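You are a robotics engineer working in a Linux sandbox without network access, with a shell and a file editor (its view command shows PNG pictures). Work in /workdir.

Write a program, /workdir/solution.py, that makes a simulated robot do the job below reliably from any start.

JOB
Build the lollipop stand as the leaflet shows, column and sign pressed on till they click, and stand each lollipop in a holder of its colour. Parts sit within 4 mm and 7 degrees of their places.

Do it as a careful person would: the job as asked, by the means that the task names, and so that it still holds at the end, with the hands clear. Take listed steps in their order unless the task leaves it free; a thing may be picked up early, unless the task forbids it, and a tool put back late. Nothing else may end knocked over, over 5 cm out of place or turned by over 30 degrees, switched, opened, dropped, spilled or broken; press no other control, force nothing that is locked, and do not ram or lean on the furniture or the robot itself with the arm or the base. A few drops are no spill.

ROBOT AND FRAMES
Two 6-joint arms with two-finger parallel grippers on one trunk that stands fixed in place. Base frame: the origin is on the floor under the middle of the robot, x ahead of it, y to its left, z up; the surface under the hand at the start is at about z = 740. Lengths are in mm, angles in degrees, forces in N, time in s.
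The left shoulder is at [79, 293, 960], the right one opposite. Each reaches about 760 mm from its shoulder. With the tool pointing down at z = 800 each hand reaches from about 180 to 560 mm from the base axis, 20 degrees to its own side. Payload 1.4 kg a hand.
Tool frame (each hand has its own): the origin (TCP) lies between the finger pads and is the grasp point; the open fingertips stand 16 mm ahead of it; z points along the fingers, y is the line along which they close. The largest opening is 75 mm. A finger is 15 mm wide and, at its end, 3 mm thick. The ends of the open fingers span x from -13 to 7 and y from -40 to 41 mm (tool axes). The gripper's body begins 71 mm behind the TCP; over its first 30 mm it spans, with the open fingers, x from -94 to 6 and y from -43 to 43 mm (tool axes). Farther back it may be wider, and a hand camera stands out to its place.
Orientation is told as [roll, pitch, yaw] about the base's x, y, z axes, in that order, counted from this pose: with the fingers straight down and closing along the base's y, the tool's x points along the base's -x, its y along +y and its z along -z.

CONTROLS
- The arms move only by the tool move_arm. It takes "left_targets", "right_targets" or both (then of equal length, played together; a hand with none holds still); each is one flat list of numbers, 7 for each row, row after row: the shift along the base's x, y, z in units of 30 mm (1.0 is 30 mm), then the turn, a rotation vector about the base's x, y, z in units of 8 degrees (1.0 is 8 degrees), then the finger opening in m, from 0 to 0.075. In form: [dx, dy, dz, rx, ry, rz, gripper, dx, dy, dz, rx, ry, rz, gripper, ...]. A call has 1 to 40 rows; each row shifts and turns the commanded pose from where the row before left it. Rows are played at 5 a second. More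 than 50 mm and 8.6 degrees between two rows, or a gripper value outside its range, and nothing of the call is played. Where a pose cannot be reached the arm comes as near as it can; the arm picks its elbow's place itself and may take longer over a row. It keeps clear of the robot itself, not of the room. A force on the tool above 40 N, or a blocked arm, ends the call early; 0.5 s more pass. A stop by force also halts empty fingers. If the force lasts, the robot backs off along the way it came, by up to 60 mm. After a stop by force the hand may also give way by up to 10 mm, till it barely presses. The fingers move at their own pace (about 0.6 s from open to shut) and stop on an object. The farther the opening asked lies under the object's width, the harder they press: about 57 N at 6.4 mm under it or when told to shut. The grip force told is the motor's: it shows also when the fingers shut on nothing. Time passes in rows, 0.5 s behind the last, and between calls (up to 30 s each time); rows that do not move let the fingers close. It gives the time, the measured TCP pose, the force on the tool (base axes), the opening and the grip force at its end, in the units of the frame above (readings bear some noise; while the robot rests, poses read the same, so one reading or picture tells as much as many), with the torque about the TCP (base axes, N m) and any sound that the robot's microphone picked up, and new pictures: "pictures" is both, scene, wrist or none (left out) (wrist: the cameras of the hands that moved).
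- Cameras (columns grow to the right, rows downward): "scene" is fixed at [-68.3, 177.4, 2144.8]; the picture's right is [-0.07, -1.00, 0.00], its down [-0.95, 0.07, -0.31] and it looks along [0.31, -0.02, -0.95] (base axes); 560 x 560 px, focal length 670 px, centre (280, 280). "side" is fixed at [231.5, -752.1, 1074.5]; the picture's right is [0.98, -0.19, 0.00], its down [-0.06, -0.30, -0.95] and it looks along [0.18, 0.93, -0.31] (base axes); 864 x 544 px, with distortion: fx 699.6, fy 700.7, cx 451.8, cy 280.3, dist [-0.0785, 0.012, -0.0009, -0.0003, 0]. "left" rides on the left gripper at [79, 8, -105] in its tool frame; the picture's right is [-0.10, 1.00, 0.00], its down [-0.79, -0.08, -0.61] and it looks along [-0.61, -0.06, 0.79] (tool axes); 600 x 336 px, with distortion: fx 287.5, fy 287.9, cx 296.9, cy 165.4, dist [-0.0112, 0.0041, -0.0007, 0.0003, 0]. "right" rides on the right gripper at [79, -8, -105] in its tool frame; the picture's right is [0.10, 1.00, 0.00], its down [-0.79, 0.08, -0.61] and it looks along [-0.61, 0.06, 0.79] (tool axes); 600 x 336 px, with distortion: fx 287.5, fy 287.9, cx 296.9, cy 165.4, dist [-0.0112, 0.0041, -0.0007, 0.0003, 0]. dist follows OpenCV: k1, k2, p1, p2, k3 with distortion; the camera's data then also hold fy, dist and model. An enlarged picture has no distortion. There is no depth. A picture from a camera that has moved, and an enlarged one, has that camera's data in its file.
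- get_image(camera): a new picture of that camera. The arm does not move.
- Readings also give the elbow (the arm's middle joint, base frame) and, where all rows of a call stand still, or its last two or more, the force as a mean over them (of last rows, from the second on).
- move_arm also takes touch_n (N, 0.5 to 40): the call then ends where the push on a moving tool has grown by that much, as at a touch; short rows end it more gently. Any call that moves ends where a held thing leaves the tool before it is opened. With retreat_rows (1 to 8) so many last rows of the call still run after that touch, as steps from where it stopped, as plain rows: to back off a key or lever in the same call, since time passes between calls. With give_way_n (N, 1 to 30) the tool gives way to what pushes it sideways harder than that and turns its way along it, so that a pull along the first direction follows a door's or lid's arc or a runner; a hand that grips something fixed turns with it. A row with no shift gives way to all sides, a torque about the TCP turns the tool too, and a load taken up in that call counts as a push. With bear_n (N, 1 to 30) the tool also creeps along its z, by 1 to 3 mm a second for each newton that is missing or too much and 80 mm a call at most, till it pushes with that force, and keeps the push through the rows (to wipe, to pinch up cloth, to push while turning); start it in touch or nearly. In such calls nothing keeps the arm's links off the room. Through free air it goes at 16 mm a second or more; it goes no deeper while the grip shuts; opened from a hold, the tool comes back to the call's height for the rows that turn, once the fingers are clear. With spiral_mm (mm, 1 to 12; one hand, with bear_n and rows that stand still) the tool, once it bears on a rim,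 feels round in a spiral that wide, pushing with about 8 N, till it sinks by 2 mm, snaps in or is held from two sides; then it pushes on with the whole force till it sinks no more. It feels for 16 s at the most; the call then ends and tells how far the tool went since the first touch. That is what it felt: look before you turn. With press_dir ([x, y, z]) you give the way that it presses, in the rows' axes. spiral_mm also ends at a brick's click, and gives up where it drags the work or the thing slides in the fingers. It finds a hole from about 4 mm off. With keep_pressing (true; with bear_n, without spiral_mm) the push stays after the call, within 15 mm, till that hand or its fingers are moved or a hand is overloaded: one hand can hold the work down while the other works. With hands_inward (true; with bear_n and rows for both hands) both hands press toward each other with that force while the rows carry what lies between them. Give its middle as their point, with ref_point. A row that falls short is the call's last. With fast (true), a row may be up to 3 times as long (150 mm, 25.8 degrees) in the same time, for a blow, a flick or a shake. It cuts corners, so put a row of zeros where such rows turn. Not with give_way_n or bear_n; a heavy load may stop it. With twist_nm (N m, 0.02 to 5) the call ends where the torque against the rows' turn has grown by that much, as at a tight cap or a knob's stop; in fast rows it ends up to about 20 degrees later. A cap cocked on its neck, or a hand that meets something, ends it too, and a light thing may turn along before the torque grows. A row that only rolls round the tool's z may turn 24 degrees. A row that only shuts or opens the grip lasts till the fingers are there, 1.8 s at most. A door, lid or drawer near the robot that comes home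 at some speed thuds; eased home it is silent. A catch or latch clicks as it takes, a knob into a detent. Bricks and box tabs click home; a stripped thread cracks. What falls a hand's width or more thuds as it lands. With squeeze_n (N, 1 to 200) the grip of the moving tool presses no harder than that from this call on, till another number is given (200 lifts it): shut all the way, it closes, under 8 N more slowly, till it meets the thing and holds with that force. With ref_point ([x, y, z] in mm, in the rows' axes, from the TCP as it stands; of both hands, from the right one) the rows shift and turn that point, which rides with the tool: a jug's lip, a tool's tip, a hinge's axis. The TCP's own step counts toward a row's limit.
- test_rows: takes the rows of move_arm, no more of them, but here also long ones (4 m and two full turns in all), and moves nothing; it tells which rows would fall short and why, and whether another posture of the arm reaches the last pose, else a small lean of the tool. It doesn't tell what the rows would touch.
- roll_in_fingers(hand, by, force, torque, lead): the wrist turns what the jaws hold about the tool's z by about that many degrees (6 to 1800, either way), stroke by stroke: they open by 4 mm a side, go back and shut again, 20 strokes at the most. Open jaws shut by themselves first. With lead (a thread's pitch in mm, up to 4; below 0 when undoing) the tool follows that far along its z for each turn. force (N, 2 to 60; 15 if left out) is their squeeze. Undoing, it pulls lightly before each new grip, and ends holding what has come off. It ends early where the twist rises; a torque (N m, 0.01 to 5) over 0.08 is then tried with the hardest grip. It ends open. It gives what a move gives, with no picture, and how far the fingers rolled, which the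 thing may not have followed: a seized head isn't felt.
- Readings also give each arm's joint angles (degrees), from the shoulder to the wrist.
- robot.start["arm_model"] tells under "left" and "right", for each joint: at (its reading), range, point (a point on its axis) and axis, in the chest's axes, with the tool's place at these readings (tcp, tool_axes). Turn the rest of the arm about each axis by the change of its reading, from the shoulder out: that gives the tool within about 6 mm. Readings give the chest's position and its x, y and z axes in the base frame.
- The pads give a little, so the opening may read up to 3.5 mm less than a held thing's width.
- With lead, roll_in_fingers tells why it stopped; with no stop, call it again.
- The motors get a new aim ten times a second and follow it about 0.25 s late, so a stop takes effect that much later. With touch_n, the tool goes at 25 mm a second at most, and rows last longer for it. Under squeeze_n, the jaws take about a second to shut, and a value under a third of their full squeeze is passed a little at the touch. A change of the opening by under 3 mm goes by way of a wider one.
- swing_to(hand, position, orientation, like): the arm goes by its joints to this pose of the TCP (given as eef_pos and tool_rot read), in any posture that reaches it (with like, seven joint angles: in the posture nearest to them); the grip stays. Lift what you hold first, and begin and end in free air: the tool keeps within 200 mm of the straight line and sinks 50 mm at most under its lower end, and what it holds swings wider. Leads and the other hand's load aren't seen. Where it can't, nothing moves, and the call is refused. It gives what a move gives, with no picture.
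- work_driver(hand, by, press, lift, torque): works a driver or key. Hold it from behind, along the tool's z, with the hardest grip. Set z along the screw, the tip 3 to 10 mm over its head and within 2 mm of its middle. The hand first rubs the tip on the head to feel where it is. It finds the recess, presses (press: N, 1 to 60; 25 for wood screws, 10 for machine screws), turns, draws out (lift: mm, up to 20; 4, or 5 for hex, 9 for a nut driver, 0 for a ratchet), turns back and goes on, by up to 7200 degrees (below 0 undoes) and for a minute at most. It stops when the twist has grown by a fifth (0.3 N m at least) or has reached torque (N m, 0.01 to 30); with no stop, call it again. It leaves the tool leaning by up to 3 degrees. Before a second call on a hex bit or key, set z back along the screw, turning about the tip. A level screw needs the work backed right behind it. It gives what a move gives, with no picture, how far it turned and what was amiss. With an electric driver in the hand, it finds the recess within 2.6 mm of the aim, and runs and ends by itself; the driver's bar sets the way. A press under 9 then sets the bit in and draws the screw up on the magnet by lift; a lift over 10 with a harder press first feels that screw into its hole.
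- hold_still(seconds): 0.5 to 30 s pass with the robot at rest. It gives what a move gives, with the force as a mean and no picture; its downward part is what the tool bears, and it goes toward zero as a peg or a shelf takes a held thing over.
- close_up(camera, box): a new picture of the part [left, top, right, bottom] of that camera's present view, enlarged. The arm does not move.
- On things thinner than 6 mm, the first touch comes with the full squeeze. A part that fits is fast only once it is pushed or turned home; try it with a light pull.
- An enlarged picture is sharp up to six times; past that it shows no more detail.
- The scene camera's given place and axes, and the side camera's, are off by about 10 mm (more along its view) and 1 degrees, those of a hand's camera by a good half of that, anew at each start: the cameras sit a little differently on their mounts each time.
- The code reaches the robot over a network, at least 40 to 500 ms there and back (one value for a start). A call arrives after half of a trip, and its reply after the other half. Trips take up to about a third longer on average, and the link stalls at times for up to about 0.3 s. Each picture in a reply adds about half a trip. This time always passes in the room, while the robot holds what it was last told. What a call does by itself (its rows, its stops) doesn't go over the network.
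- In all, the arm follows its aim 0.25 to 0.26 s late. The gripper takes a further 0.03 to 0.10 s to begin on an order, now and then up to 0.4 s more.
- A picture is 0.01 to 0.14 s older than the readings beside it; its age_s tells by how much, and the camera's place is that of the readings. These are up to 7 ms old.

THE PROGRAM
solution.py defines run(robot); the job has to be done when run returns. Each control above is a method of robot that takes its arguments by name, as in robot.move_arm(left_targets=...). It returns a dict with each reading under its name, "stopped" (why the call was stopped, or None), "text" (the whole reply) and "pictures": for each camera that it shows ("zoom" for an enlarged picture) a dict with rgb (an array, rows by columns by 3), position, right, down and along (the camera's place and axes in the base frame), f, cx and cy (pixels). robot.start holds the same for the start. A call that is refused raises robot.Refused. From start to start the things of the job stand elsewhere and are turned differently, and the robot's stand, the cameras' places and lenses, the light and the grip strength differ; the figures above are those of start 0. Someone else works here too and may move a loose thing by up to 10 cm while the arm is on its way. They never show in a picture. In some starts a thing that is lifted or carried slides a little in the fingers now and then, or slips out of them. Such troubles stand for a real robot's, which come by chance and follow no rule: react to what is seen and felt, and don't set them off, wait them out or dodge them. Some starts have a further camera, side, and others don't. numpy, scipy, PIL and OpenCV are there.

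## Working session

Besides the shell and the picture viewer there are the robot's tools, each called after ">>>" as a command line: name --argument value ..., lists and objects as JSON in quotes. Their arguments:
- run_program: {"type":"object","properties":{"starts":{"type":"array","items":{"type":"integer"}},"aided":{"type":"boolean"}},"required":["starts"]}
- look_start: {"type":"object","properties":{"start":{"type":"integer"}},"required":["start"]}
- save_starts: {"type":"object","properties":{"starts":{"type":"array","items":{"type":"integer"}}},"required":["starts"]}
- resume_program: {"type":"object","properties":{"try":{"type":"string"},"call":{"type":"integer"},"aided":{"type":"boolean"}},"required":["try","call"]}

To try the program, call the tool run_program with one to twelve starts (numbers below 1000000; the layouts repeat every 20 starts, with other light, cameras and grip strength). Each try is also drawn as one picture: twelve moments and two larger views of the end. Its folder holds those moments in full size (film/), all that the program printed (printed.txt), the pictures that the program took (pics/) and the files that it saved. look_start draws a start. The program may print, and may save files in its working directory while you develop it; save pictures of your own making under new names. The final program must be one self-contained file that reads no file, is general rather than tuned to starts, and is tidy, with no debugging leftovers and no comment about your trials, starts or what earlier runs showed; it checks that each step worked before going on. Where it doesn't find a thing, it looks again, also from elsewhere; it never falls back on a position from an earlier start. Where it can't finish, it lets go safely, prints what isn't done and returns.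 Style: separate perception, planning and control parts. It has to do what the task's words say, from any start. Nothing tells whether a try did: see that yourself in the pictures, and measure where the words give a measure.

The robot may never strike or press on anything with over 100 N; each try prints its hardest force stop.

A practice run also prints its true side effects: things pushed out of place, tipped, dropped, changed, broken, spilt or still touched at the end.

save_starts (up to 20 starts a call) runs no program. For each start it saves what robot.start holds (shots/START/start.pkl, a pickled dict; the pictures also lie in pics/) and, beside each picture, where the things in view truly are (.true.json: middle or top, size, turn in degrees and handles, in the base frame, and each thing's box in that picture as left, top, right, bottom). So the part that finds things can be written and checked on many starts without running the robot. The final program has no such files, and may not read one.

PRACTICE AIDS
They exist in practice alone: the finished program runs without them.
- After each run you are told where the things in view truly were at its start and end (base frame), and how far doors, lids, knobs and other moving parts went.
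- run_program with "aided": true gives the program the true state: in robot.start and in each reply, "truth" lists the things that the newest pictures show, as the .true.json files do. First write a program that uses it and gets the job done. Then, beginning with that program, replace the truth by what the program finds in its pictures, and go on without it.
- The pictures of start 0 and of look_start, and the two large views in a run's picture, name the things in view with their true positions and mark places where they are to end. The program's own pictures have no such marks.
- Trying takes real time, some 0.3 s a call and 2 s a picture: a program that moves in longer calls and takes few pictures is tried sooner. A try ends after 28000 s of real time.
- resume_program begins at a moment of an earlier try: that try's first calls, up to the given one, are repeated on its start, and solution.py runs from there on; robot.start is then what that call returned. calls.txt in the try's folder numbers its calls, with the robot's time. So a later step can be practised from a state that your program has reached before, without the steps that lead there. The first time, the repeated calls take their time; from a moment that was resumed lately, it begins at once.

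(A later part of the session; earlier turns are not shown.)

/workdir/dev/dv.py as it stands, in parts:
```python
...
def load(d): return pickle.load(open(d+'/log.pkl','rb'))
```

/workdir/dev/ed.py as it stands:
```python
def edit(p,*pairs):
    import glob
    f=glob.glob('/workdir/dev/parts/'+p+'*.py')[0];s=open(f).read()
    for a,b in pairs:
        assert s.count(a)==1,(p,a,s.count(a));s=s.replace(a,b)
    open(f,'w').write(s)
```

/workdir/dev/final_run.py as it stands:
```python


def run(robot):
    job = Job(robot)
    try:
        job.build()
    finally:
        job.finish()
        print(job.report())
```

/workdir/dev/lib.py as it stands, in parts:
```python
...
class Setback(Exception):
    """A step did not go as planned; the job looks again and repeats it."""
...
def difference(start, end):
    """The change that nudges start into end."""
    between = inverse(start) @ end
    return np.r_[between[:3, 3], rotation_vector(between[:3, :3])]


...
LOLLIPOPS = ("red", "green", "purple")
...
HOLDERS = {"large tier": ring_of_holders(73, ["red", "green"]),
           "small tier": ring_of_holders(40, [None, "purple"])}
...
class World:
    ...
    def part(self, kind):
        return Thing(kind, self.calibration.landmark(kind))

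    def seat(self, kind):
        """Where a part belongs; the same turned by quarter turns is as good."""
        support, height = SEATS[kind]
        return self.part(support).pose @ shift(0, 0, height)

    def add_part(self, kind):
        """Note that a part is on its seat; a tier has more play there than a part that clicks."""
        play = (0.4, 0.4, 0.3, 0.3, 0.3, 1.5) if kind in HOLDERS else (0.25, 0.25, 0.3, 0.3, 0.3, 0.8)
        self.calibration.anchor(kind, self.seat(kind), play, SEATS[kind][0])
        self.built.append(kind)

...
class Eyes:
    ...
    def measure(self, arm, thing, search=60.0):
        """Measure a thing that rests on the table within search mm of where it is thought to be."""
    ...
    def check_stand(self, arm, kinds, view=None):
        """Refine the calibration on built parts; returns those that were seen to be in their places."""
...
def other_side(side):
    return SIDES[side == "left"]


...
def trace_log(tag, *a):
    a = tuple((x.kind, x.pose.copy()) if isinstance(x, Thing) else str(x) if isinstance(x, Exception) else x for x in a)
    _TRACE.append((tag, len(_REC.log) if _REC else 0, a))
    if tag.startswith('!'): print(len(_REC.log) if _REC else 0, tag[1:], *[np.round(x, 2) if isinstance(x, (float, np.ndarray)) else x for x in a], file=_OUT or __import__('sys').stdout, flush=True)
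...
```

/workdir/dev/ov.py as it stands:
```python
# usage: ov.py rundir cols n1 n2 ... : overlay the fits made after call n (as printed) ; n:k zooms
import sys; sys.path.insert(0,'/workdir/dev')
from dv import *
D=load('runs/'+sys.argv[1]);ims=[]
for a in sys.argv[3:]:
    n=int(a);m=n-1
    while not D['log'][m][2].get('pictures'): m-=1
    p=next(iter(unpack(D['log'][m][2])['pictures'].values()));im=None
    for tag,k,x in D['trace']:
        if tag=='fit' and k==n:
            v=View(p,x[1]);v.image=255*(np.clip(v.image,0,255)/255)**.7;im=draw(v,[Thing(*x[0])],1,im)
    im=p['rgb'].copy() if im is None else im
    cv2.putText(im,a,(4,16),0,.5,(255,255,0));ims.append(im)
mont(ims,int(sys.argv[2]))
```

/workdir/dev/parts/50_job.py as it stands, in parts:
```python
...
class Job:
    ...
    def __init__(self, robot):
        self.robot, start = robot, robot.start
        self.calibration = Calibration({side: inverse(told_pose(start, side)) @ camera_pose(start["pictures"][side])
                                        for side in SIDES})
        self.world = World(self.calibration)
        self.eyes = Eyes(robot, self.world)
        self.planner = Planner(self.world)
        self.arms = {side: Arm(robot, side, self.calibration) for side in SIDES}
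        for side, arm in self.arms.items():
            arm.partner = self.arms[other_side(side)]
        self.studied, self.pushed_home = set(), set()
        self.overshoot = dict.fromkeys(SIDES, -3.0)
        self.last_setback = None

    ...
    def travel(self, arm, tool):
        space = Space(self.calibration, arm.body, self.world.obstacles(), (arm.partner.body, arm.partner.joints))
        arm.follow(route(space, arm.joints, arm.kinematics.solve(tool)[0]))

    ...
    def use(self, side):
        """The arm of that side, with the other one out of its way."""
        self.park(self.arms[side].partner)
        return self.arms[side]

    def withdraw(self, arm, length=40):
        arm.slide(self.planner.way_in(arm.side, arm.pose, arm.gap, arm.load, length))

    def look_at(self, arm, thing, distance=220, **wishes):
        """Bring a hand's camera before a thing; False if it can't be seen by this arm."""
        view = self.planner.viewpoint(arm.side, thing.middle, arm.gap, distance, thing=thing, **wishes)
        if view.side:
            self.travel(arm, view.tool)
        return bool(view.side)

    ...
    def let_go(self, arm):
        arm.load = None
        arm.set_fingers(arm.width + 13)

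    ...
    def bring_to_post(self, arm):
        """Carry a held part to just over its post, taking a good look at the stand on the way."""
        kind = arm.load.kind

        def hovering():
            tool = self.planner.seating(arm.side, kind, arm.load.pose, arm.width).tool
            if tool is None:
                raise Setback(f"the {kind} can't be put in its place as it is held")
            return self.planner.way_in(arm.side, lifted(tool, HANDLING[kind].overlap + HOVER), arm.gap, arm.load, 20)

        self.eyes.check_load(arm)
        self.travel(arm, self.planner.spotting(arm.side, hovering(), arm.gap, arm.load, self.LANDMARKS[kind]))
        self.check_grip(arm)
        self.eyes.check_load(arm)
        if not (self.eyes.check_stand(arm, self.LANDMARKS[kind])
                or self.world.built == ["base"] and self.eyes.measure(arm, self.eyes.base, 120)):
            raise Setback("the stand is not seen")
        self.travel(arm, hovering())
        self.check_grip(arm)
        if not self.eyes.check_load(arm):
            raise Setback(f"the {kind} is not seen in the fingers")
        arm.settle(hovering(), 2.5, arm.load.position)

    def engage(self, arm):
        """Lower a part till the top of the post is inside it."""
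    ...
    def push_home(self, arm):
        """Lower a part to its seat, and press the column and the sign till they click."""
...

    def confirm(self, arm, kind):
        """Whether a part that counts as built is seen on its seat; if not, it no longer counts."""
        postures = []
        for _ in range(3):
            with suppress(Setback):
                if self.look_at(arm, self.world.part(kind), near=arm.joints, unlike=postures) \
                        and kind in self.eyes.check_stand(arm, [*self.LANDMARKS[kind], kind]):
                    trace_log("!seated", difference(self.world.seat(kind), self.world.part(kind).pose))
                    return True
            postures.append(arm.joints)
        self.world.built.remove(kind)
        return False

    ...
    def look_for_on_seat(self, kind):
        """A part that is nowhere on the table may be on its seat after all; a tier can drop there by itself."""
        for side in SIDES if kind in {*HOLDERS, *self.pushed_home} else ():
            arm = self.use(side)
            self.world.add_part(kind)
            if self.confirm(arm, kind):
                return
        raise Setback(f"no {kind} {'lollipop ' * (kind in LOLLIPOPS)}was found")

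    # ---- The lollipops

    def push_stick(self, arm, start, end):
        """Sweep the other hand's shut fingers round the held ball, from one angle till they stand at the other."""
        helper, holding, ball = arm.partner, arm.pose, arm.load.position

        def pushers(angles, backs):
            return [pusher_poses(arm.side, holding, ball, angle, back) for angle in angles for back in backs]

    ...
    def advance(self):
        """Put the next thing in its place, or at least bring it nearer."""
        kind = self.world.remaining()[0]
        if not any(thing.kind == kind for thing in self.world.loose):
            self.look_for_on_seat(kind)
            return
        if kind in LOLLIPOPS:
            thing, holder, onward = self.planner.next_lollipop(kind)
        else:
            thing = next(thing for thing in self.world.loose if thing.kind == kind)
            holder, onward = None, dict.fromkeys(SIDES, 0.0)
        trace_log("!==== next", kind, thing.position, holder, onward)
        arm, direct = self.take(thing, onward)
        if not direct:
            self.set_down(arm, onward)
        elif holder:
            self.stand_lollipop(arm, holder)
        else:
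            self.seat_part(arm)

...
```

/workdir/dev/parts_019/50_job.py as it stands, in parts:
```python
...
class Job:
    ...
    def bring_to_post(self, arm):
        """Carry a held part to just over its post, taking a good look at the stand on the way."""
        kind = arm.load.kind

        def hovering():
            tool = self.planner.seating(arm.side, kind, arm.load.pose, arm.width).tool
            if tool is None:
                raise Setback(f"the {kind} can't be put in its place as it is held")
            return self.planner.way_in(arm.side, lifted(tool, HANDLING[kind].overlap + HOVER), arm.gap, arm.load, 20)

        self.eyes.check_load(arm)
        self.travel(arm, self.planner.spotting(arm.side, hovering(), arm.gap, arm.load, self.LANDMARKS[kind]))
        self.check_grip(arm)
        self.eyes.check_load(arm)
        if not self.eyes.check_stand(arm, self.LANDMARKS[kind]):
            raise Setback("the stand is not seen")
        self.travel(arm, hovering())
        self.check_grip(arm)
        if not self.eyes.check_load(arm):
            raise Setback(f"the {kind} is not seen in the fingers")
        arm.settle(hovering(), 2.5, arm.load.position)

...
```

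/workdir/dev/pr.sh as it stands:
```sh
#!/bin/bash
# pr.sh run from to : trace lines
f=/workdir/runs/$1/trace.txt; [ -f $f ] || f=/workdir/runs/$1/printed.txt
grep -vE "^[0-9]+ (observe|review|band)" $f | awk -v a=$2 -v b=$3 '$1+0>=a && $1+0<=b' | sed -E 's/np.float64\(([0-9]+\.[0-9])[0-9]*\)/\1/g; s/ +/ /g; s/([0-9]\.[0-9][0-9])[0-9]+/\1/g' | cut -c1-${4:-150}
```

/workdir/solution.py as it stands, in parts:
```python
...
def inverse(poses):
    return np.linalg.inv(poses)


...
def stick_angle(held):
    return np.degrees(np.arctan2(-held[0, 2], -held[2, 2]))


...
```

>>> run_program --starts '[60,65,67]' --aided true

```text
start 60: the program ran to its end; ended at 792 s after 323 calls; force stops 0; side effects: none; picture: runs/020_start60/film.png
truly, at the start (base frame, mm): large stand tier middle [467.0, 355.0, 752.0], turned -90.0 degrees; small stand tier middle [464.0, -91.0, 752.0], turned 174.0 degrees; cherry lollipop middle [341.0, -138.0, 748.0], turned -92.0 degrees; apple lollipop middle [266.0, 191.0, 748.0], turned -76.0 degrees; cherry lollipop middle [316.0, 525.0, 748.0], turned -82.0 degrees; apple lollipop middle [268.0, 605.0, 748.0], turned -78.0 degrees; cherry lollipop middle [272.0, 70.0, 748.0], turned -118.0 degrees; apple lollipop middle [274.0, 471.0, 748.0], turned -91.0 degrees; cherry lollipop middle [312.0, -197.0, 748.0], turned -91.0 degrees; apple lollipop middle [350.0, -271.0, 748.0], turned -74.0 degrees; grape lollipop middle [304.0, -73.0, 748.0], turned -87.0 degrees; grape lollipop middle [291.0, 338.0, 748.0], turned -56.0 degrees; grape lollipop middle [335.0, -20.0, 748.0], turned -87.0 degrees; grape lollipop middle [263.0, 417.0, 748.0], turned -81.0 degrees; stand column middle [429.0, 482.0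, 806.0], turned 46.0 degrees; stand sign middle [588.0, -174.0, 802.0], turned 106.0 degrees
truly, at the end (base frame, mm): large stand tier middle [434.0, 170.0, 768.0], turned -89.0 degrees; small stand tier middle [464.0, -91.0, 752.0], turned 174.0 degrees; cherry lollipop middle [341.0, -138.0, 748.0], turned -92.0 degrees; apple lollipop middle [266.0, 191.0, 748.0], turned -76.0 degrees; cherry lollipop middle [479.0, 323.0, 748.0], turned -85.0 degrees; apple lollipop middle [268.0, 605.0, 748.0], turned -78.0 degrees; cherry lollipop middle [272.0, 70.0, 748.0], turned -118.0 degrees; apple lollipop middle [274.0, 471.0, 748.0], turned -91.0 degrees; cherry lollipop middle [312.0, -197.0, 748.0], turned -91.0 degrees; apple lollipop middle [350.0, -271.0, 748.0], turned -74.0 degrees; grape lollipop middle [304.0, -73.0, 748.0], turned -87.0 degrees; grape lollipop middle [291.0, 338.0, 748.0], turned -56.0 degrees; grape lollipop middle [335.0, -20.0, 748.0], turned -87.0 degrees; grape lollipop middle [263.0, 417.0, 748.0], turned -81.0 degrees; stand column middle [434.0, 170.0, 846.0], turned 90.0 degrees; stand sign middle [588.0, -174.0, 802.0], turned 106.0 degrees
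Not done: 4 red lollipop(s), 4 green lollipop(s), the small tier, 4 purple lollipop(s), the sign. Last trouble: injected trouble.
[(53, 'the stand is not seen'), (115, 'injected drop'), (182, 'the column is not seen in its place'), (194, 'the column is not where it was'), (203, 'the column is not where it was'), (232, 'the column is not where it was'), (316, 'injected trouble')]

start 65: the program ran to its end; ended at 748 s after 351 calls; force stops 0; side effects: none; picture: runs/020_start65/film.png
truly, at the start (base frame, mm): large stand tier middle [536.0, 246.0, 752.0], turned -88.0 degrees; small stand tier middle [518.0, -182.0, 752.0], turned -6.0 degrees; cherry lollipop middle [313.0, -273.0, 748.0], turned -86.0 degrees; apple lollipop middle [356.0, 148.0, 748.0], turned -97.0 degrees; cherry lollipop middle [399.0, 371.0, 748.0], turned -92.0 degrees; apple lollipop middle [367.0, 449.0, 748.0], turned -95.0 degrees; cherry lollipop middle [330.0, 2.0, 748.0], turned -101.0 degrees; apple lollipop middle [349.0, 312.0, 748.0], turned -90.0 degrees; cherry lollipop middle [446.0, -305.0, 748.0], turned -92.0 degrees; apple lollipop middle [346.0, -381.0, 748.0], turned -75.0 degrees; grape lollipop middle [369.0, -208.0, 748.0], turned -94.0 degrees; grape lollipop middle [334.0, 212.0, 748.0], turned -84.0 degrees; grape lollipop middle [356.0, -161.0, 748.0], turned -91.0 degrees; grape lollipop middle [341.0, 265.0, 748.0], turned -91.0 degrees; stand column middle [541.0, 405.0, 806.0], turned -30.0 degrees; stand sign middle [523.0, -452.0, 802.0], turned 114.0 degrees
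truly, at the end (base frame, mm): large stand tier middle [485.0, 18.0, 768.0], turned -90.0 degrees; small stand tier middle [518.0, -182.0, 752.0], turned -6.0 degrees; cherry lollipop middle [313.0, -273.0, 748.0], turned -86.0 degrees; apple lollipop middle [356.0, 148.0, 748.0], turned -97.0 degrees; cherry lollipop middle [399.0, 371.0, 748.0], turned -92.0 degrees; apple lollipop middle [367.0, 449.0, 748.0], turned -95.0 degrees; cherry lollipop middle [334.0, 99.0, 748.0], turned -124.0 degrees; apple lollipop middle [349.0, 312.0, 748.0], turned -90.0 degrees; cherry lollipop middle [446.0, -305.0, 748.0], turned -92.0 degrees; apple lollipop middle [346.0, -381.0, 748.0], turned -75.0 degrees; grape lollipop middle [369.0, -208.0, 748.0], turned -94.0 degrees; grape lollipop middle [334.0, 212.0, 748.0], turned -84.0 degrees; grape lollipop middle [356.0, -161.0, 748.0], turned -91.0 degrees; grape lollipop middle [341.0, 265.0, 748.0], turned -91.0 degrees; stand column middle [485.0, 18.0, 846.0], turned 0.0 degrees; stand sign middle [523.0, -452.0, 802.0], turned 114.0 degrees
Not done: 4 red lollipop(s), 4 green lollipop(s), the small tier, 4 purple lollipop(s), the sign. Last trouble: injected trouble.
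[(51, 'the stand is not seen'), (119, 'injected drop'), (190, 'the column is not seen in its place'), (224, 'the column is not where it was'), (256, 'the column is not where it was'), (287, 'the column is not where it was'), (344, 'injected trouble')]

start 67: the program ran to its end; ended at 912 s after 392 calls; force stops 0; side effects: none; picture: runs/020_start67/film.png
truly, at the start (base frame, mm): large stand tier middle [607.0, 304.0, 752.0], turned -112.0 degrees; small stand tier middle [582.0, -157.0, 752.0], turned 68.0 degrees; cherry lollipop middle [375.0, -230.0, 748.0], turned -85.0 degrees; apple lollipop middle [393.0, 90.0, 748.0], turned -85.0 degrees; cherry lollipop middle [390.0, 437.0, 748.0], turned -94.0 degrees; apple lollipop middle [365.0, 499.0, 748.0], turned -78.0 degrees; cherry lollipop middle [376.0, -43.0, 748.0], turned -92.0 degrees; apple lollipop middle [359.0, 378.0, 748.0], turned -94.0 degrees; cherry lollipop middle [428.0, -296.0, 748.0], turned -76.0 degrees; apple lollipop middle [487.0, -401.0, 748.0], turned -114.0 degrees; grape lollipop middle [417.0, -160.0, 748.0], turned -80.0 degrees; grape lollipop middle [428.0, 206.0, 748.0], turned -108.0 degrees; grape lollipop middle [431.0, -105.0, 748.0], turned -95.0 degrees; grape lollipop middle [389.0, 308.0, 748.0], turned -59.0 degrees; stand column middle [583.0, 511.0, 806.0], turned -6.0 degrees; stand sign middle [583.0, -385.0, 802.0], turned -113.0 degrees
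truly, at the end (base frame, mm): large stand tier middle [554.0, 75.0, 768.0], turned -74.0 degrees; small stand tier middle [582.0, -157.0, 752.0], turned 68.0 degrees; cherry lollipop middle [375.0, -230.0, 748.0], turned -85.0 degrees; apple lollipop middle [393.0, 90.0, 748.0], turned -85.0 degrees; cherry lollipop middle [390.0, 437.0, 748.0], turned -94.0 degrees; apple lollipop middle [365.0, 499.0, 748.0], turned -78.0 degrees; cherry lollipop middle [371.0, 171.0, 748.0], turned -120.0 degrees; apple lollipop middle [359.0, 378.0, 748.0], turned -94.0 degrees; cherry lollipop middle [428.0, -296.0, 748.0], turned -76.0 degrees; apple lollipop middle [487.0, -401.0, 748.0], turned -114.0 degrees; grape lollipop middle [417.0, -160.0, 748.0], turned -80.0 degrees; grape lollipop middle [428.0, 206.0, 748.0], turned -108.0 degrees; grape lollipop middle [431.0, -105.0, 748.0], turned -95.0 degrees; grape lollipop middle [389.0, 308.0, 748.0], turned -59.0 degrees; stand column middle [554.0, 75.0, 846.0], turned 16.0 degrees; stand sign middle [583.0, -385.0, 802.0], turned -113.0 degrees
Not done: 4 red lollipop(s), 4 green lollipop(s), the small tier, 4 purple lollipop(s), the sign. Last trouble: injected trouble.
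[(58, 'the stand is not seen'), (127, 'injected drop'), (202, 'the column is not seen in its place'), (235, 'the column is not where it was'), (267, 'the column is not where it was'), (301, 'the column is not where it was'), (315, 'the column is not where it was'), (384, 'injected trouble')]
```

```bash
cd /workdir; dev/pr.sh 020_start67 44 135 140 | head -52; python dev/ov.py 020_start67 2 57 58; cp view/a.png view/b.png; python dev/ov.py 020_start60 2 52 53; python -c "
import cv2,numpy as np
a=cv2.imread('view/a.png');b=cv2.imread('view/b.png');cv2.imwrite('view/a.png',np.vstack([b,a]))"
```

```text
45 measure large tier 0.98 393 [-0.4 -2.18 -0.55]
47 measure large tier 0.99 482 [ 0.17 -1.62 -0.14]
51 settle 2 0.81 [-0.24 0.37 -0.29 -0.18 -0.08 -0.1 ]
52 closed 33.6 [ 8.46 -0.72 25.14 1. ]
53 FAULT base
54 held 0.98 539 [-1.76 1.49 0.25 0.14 0.06 -0.01]
56 held 0.98 530 [-0.03 0.01 0.02 0.02 0.02 -0.02]
57 stand base 0.13 19
58 measure base 0.64 63 [ 44.08 -52.35 -10.78]
58 SETBACK the stand is not seen
59 held 0.98 529 [-0. -0.01 0. -0.01 -0.01 0.01]
77 measure large tier 0.97 305 [-0.66 -0.5 -0.75]
79 measure large tier 0.97 355 [-0.36 1.85 0.09]
81 measure large tier 0.99 429 [-0.3 -0.67 0.31]
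83 measure large tier 0.97 376 [-0.92 1.34 -0.57]
85 measure base 0.99 192 [7.04 2.77 1.77]
87 measure base 0.99 167 [0.9 0.91 1.54]
91 measure small tier 0.96 219 [-12.29 -4.01 0.47]
93 measure small tier 0.93 224 [-0.47 -0.72 -1.93]
95 measure small tier 0.95 249 [0.53 0.91 0.47]
97 measure small tier 0.95 244 [0.45 2.2 2.07]
99 measure base 0.99 174 [-1.1 3.97 1.14]
101 measure base 1.0 203 [-0.02 1.16 1.18]
101 ==== next large tier [570.89 298.89 741.09] None {'left': 0.0, 'right': 0.0}
106 measure large tier 0.99 408 [-0.13 -1.65 -0.75]
108 measure large tier 0.98 484 [ 0.14 -1.77 -0.32]
111 settle 1 1.03 [-0.19 0.91 0.07 -0.2 0.1 0.03]
112 closed 33.3 [ 6.14 -0.43 24.9 1. ]
114 held 0.99 547 [-1.7 1.82 -0.12 0.16 0.13 -0.14]
116 held 0.98 541 [ 0. 0.09 0. 0.04 -0. -0.01]
117 stand base 0.98 162
119 held 0.97 530 [-0.04 -0.01 0.13 -0.02 -0.07 0.02]
119 settle 0 1.11 [ 0.24 0.6 -0.02 -0.76 -0.64 0.27]
121 held 0.97 541 [ 0.03 -0.05 -0.03 -0.01 -0.01 0.02]
121 stand base 0.0 0
125 settle 3 0.72 [ 0.13 -0.55 -0.02 -0.09 -0.08 -0.01]
126 engage [0.58 0.73 3.16]
126 FAULT drop
127 SETBACK injected drop
```

View /workdir/view/a.png

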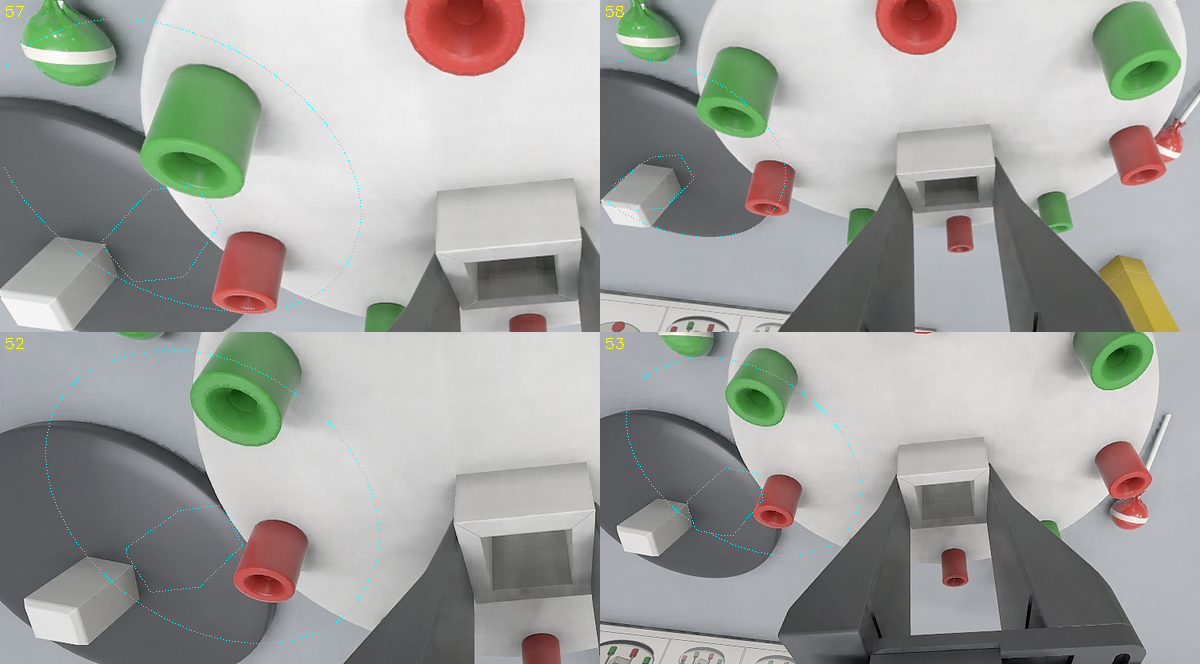

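```bash
cd /workdir; python - <<'EOF'
import sys; sys.path.insert(0,'/workdir/dev')
from dv import *
D=load('runs/020_start67');last=None
for n,(name,kw,r) in enumerate(D['log'],1):
    for t in r.get('truth') or []:
        if t['name'] in('large stand tier',) and t['centre'][2]==768:
            c=(t['centre'],t['yaw'])
            if c!=last: print(n,c)
            last=c
EOF
dev/pr.sh 020_start67 196 330 140 | head -30
cd dev; cat > /tmp/e6.py <<'EOF'
from ed import edit
s=open('parts/50_job.py').read()
a=s.index('    def confirm(');b=s.index('    # ---- The lollipops')
new='''    def confirm(self, kind, first):
        """Whether a part that counts as built is seen on its seat by either hand; if not, it no longer counts."""
        for side in (first, other_side(first)):
            arm, postures = self.use(side), []
            for _ in range(3):
                if self.look_at(arm, self.world.part(kind), near=arm.joints, unlike=postures) \\
                        and kind in self.eyes.check_stand(arm, [*self.LANDMARKS[kind], kind]):
                    trace_log("!seated", difference(self.world.seat(kind), self.world.part(kind).pose))
                    return True
                postures.append(arm.joints)
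        self.world.built.remove(kind)
        return False

    def seat_part(self, arm):
        kind = arm.load.kind
        self.bring_to_post(arm)
        self.engage(arm)
        self.push_home(arm)
        self.world.add_part(kind)
        self.let_go(arm)
        self.withdraw(arm)
        if not self.confirm(kind, arm.side):
            raise Setback(f"the {kind} is not seen in its place")

    def slipped_home(self, kind):
        """Whether a tier that left the fingers over its post has slid down onto its seat."""
        if kind not in HOLDERS or kind not in self.offered:
            return False
        self.offered.remove(kind)
        self.world.add_part(kind)
        return self.confirm(kind, "left")

'''
open('parts/50_job.py','w').write(s[:a]+new+s[b:])
edit('50',('''            self.look_for_on_seat(kind)
            return
''','''            if self.slipped_home(kind):
                return
            raise Setback(f"no {kind} {'lollipop ' * (kind in LOLLIPOPS)}was found")
'''),
('''self.studied, self.pushed_home = set(), set()''','''self.studied, self.offered = set(), set()'''),
('''        self.travel(arm, hovering())
''','''        self.offered.add(kind)
        self.travel(arm, hovering())
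'''),
('''        if not (self.eyes.check_stand(arm, self.LANDMARKS[kind])
                or self.world.built == ["base"] and self.eyes.measure(arm, self.eyes.base, 120)):
''','''        if not self.eyes.check_stand(arm, self.LANDMARKS[kind]):
'''))
EOF
PYTHONPATH=/workdir/dev python /tmp/e6.py && ./build.sh lib
```

```text
127 ([535.0, 70.0, 768.0], -90.0)
302 ([554.0, 75.0, 768.0], -74.0)
198 stand large tier 0.96 254
198 stand column 0.85 171
198 FAULT unseen
200 stand large tier 0.92 232
200 stand column 0.97 192
200 FAULT unseen
202 stand large tier 0.98 216
202 stand column 0.99 200
202 FAULT unseen
202 SETBACK the column is not seen in its place
230 ==== next column [570.23 122.77 742.1 ] None {'left': 0.0, 'right': 0.0}
235 measure column 0.2 27 [-21.13 -9.56 10.12]
235 SETBACK the column is not where it was
263 ==== next column [550.04 104.16 742.1 ] None {'left': 0.0, 'right': 0.0}
267 measure column 0.27 36 [-11.43 -1.48 4.45]
267 SETBACK the column is not where it was
295 ==== next column [551.65 106.28 742.1 ] None {'left': 0.0, 'right': 0.0}
299 measure column 0.83 85 [ 12.82 -50.26 18.21]
301 measure column 0.29 60 [-2.38 -2.4 2.74]
301 SETBACK the column is not where it was
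313 ==== next column [566.31 74.06 742.1 ] None {'left': 0.0, 'right': 0.0}
315 measure column 0.44 47 [ 0.23 -25.32 -4.91]
315 SETBACK the column is not where it was
327 ==== next column [566.22 74.06 742.1 ] None {'left': 0.0, 'right': 0.0}
329 measure column 0.99 163 [-12.72 -8.92 39.73]
```

```bash
cd /workdir; cat > dev/final.sh <<'EOF'
#!/bin/bash
cd /workdir; cat dev/parts/*.py dev/final_run.py | grep -v "trace_log(" > solution.py
python - <<'PY'
import ast,re,collections
src=open('/workdir/solution.py').read();tree=ast.parse(src)
words=collections.Counter(re.findall(r'[A-Za-z_]\w*',src))
names=set()
for n in ast.walk(tree):
    if isinstance(n,(ast.FunctionDef,ast.ClassDef)): names.add(n.name)
    if isinstance(n,ast.Name) and isinstance(n.ctx,ast.Store): names.add(n.id)
    if isinstance(n,ast.Attribute) and isinstance(n.ctx,ast.Store): names.add(n.attr)
    if isinstance(n,ast.alias): names.add((n.asname or n.name).split('.')[0])
print('once:',[n for n in names if words[n]<2])
attrs={n.attr for n in ast.walk(tree) if isinstance(n,ast.Attribute) and isinstance(n.ctx,ast.Load)}
print('attr never read:',{n.attr for n in ast.walk(tree) if isinstance(n,ast.Attribute) and isinstance(n.ctx,ast.Store)}-attrs)
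for f in ast.walk(tree):
    if isinstance(f,ast.FunctionDef):
        st={n.id for n in ast.walk(f) if isinstance(n,ast.Name) and isinstance(n.ctx,ast.Store)}|{a.arg for a in f.args.args}
        ld={n.id for n in ast.walk(f) if isinstance(n,ast.Name) and isinstance(n.ctx,ast.Load)}
        if st-ld-{'_','self'}: print('unused in',f.name,st-ld-{'_','self'})
print('long:',[i for i,l in enumerate(src.split('\n'),1) if len(l)>120],'lines',src.count('\n'))
PY
EOF
chmod +x dev/final.sh; dev/final.sh; python -c "import solution"; grep -n "print\|open(\|truth" solution.py
```

```text
once: ['run']
attr never read: set()
unused in held_lollipop_fit {'held'}
long: [] lines 2569
292:    """A block, a stem, and a printed head with a yellow stripe at each end."""
460:              "printed": lambda: 1.15 * (r - g) + 0.3 * (g - b) - np.maximum(b - r, 0)}[colour]()
882:    mask = (view.mask("yellow" if kind == "column" else "printed") > 0.3).astype(np.uint8)
2569:        print(job.report())
```

```bash
cd /workdir/dev; cat > /tmp/e7.py <<'EOF'
from ed import edit
edit('20',('''    held = inverse(tool) @ place
    trace_log("!ball", held[:3, 3], "stick", stick_angle(held), held[1, 2] * 57.3, band, ending)
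''','''    trace_log("!ball", (held := inverse(tool) @ place)[:3, 3], "stick", stick_angle(held), held[1, 2] * 57.3, band, ending)
'''))
edit('50',('''            except (Setback, self.robot.Refused) as setback:
''','''            except (Setback, self.robot.Refused, ValueError) as setback:  # A fit or a plan may be degenerate.
'''))
EOF
PYTHONPATH=/workdir/dev python /tmp/e7.py; ./final.sh; cd ..; python -c "import solution"; cp -r dev/parts dev/parts_021; cp solution.py dev/sol_021.py; ls runs/020_start60
```

```text
once: ['run']
attr never read: set()
long: [] lines 2568
calls.txt
film
film.png
log.pkl
pics
printed.txt
solution.py
trace.txt
```

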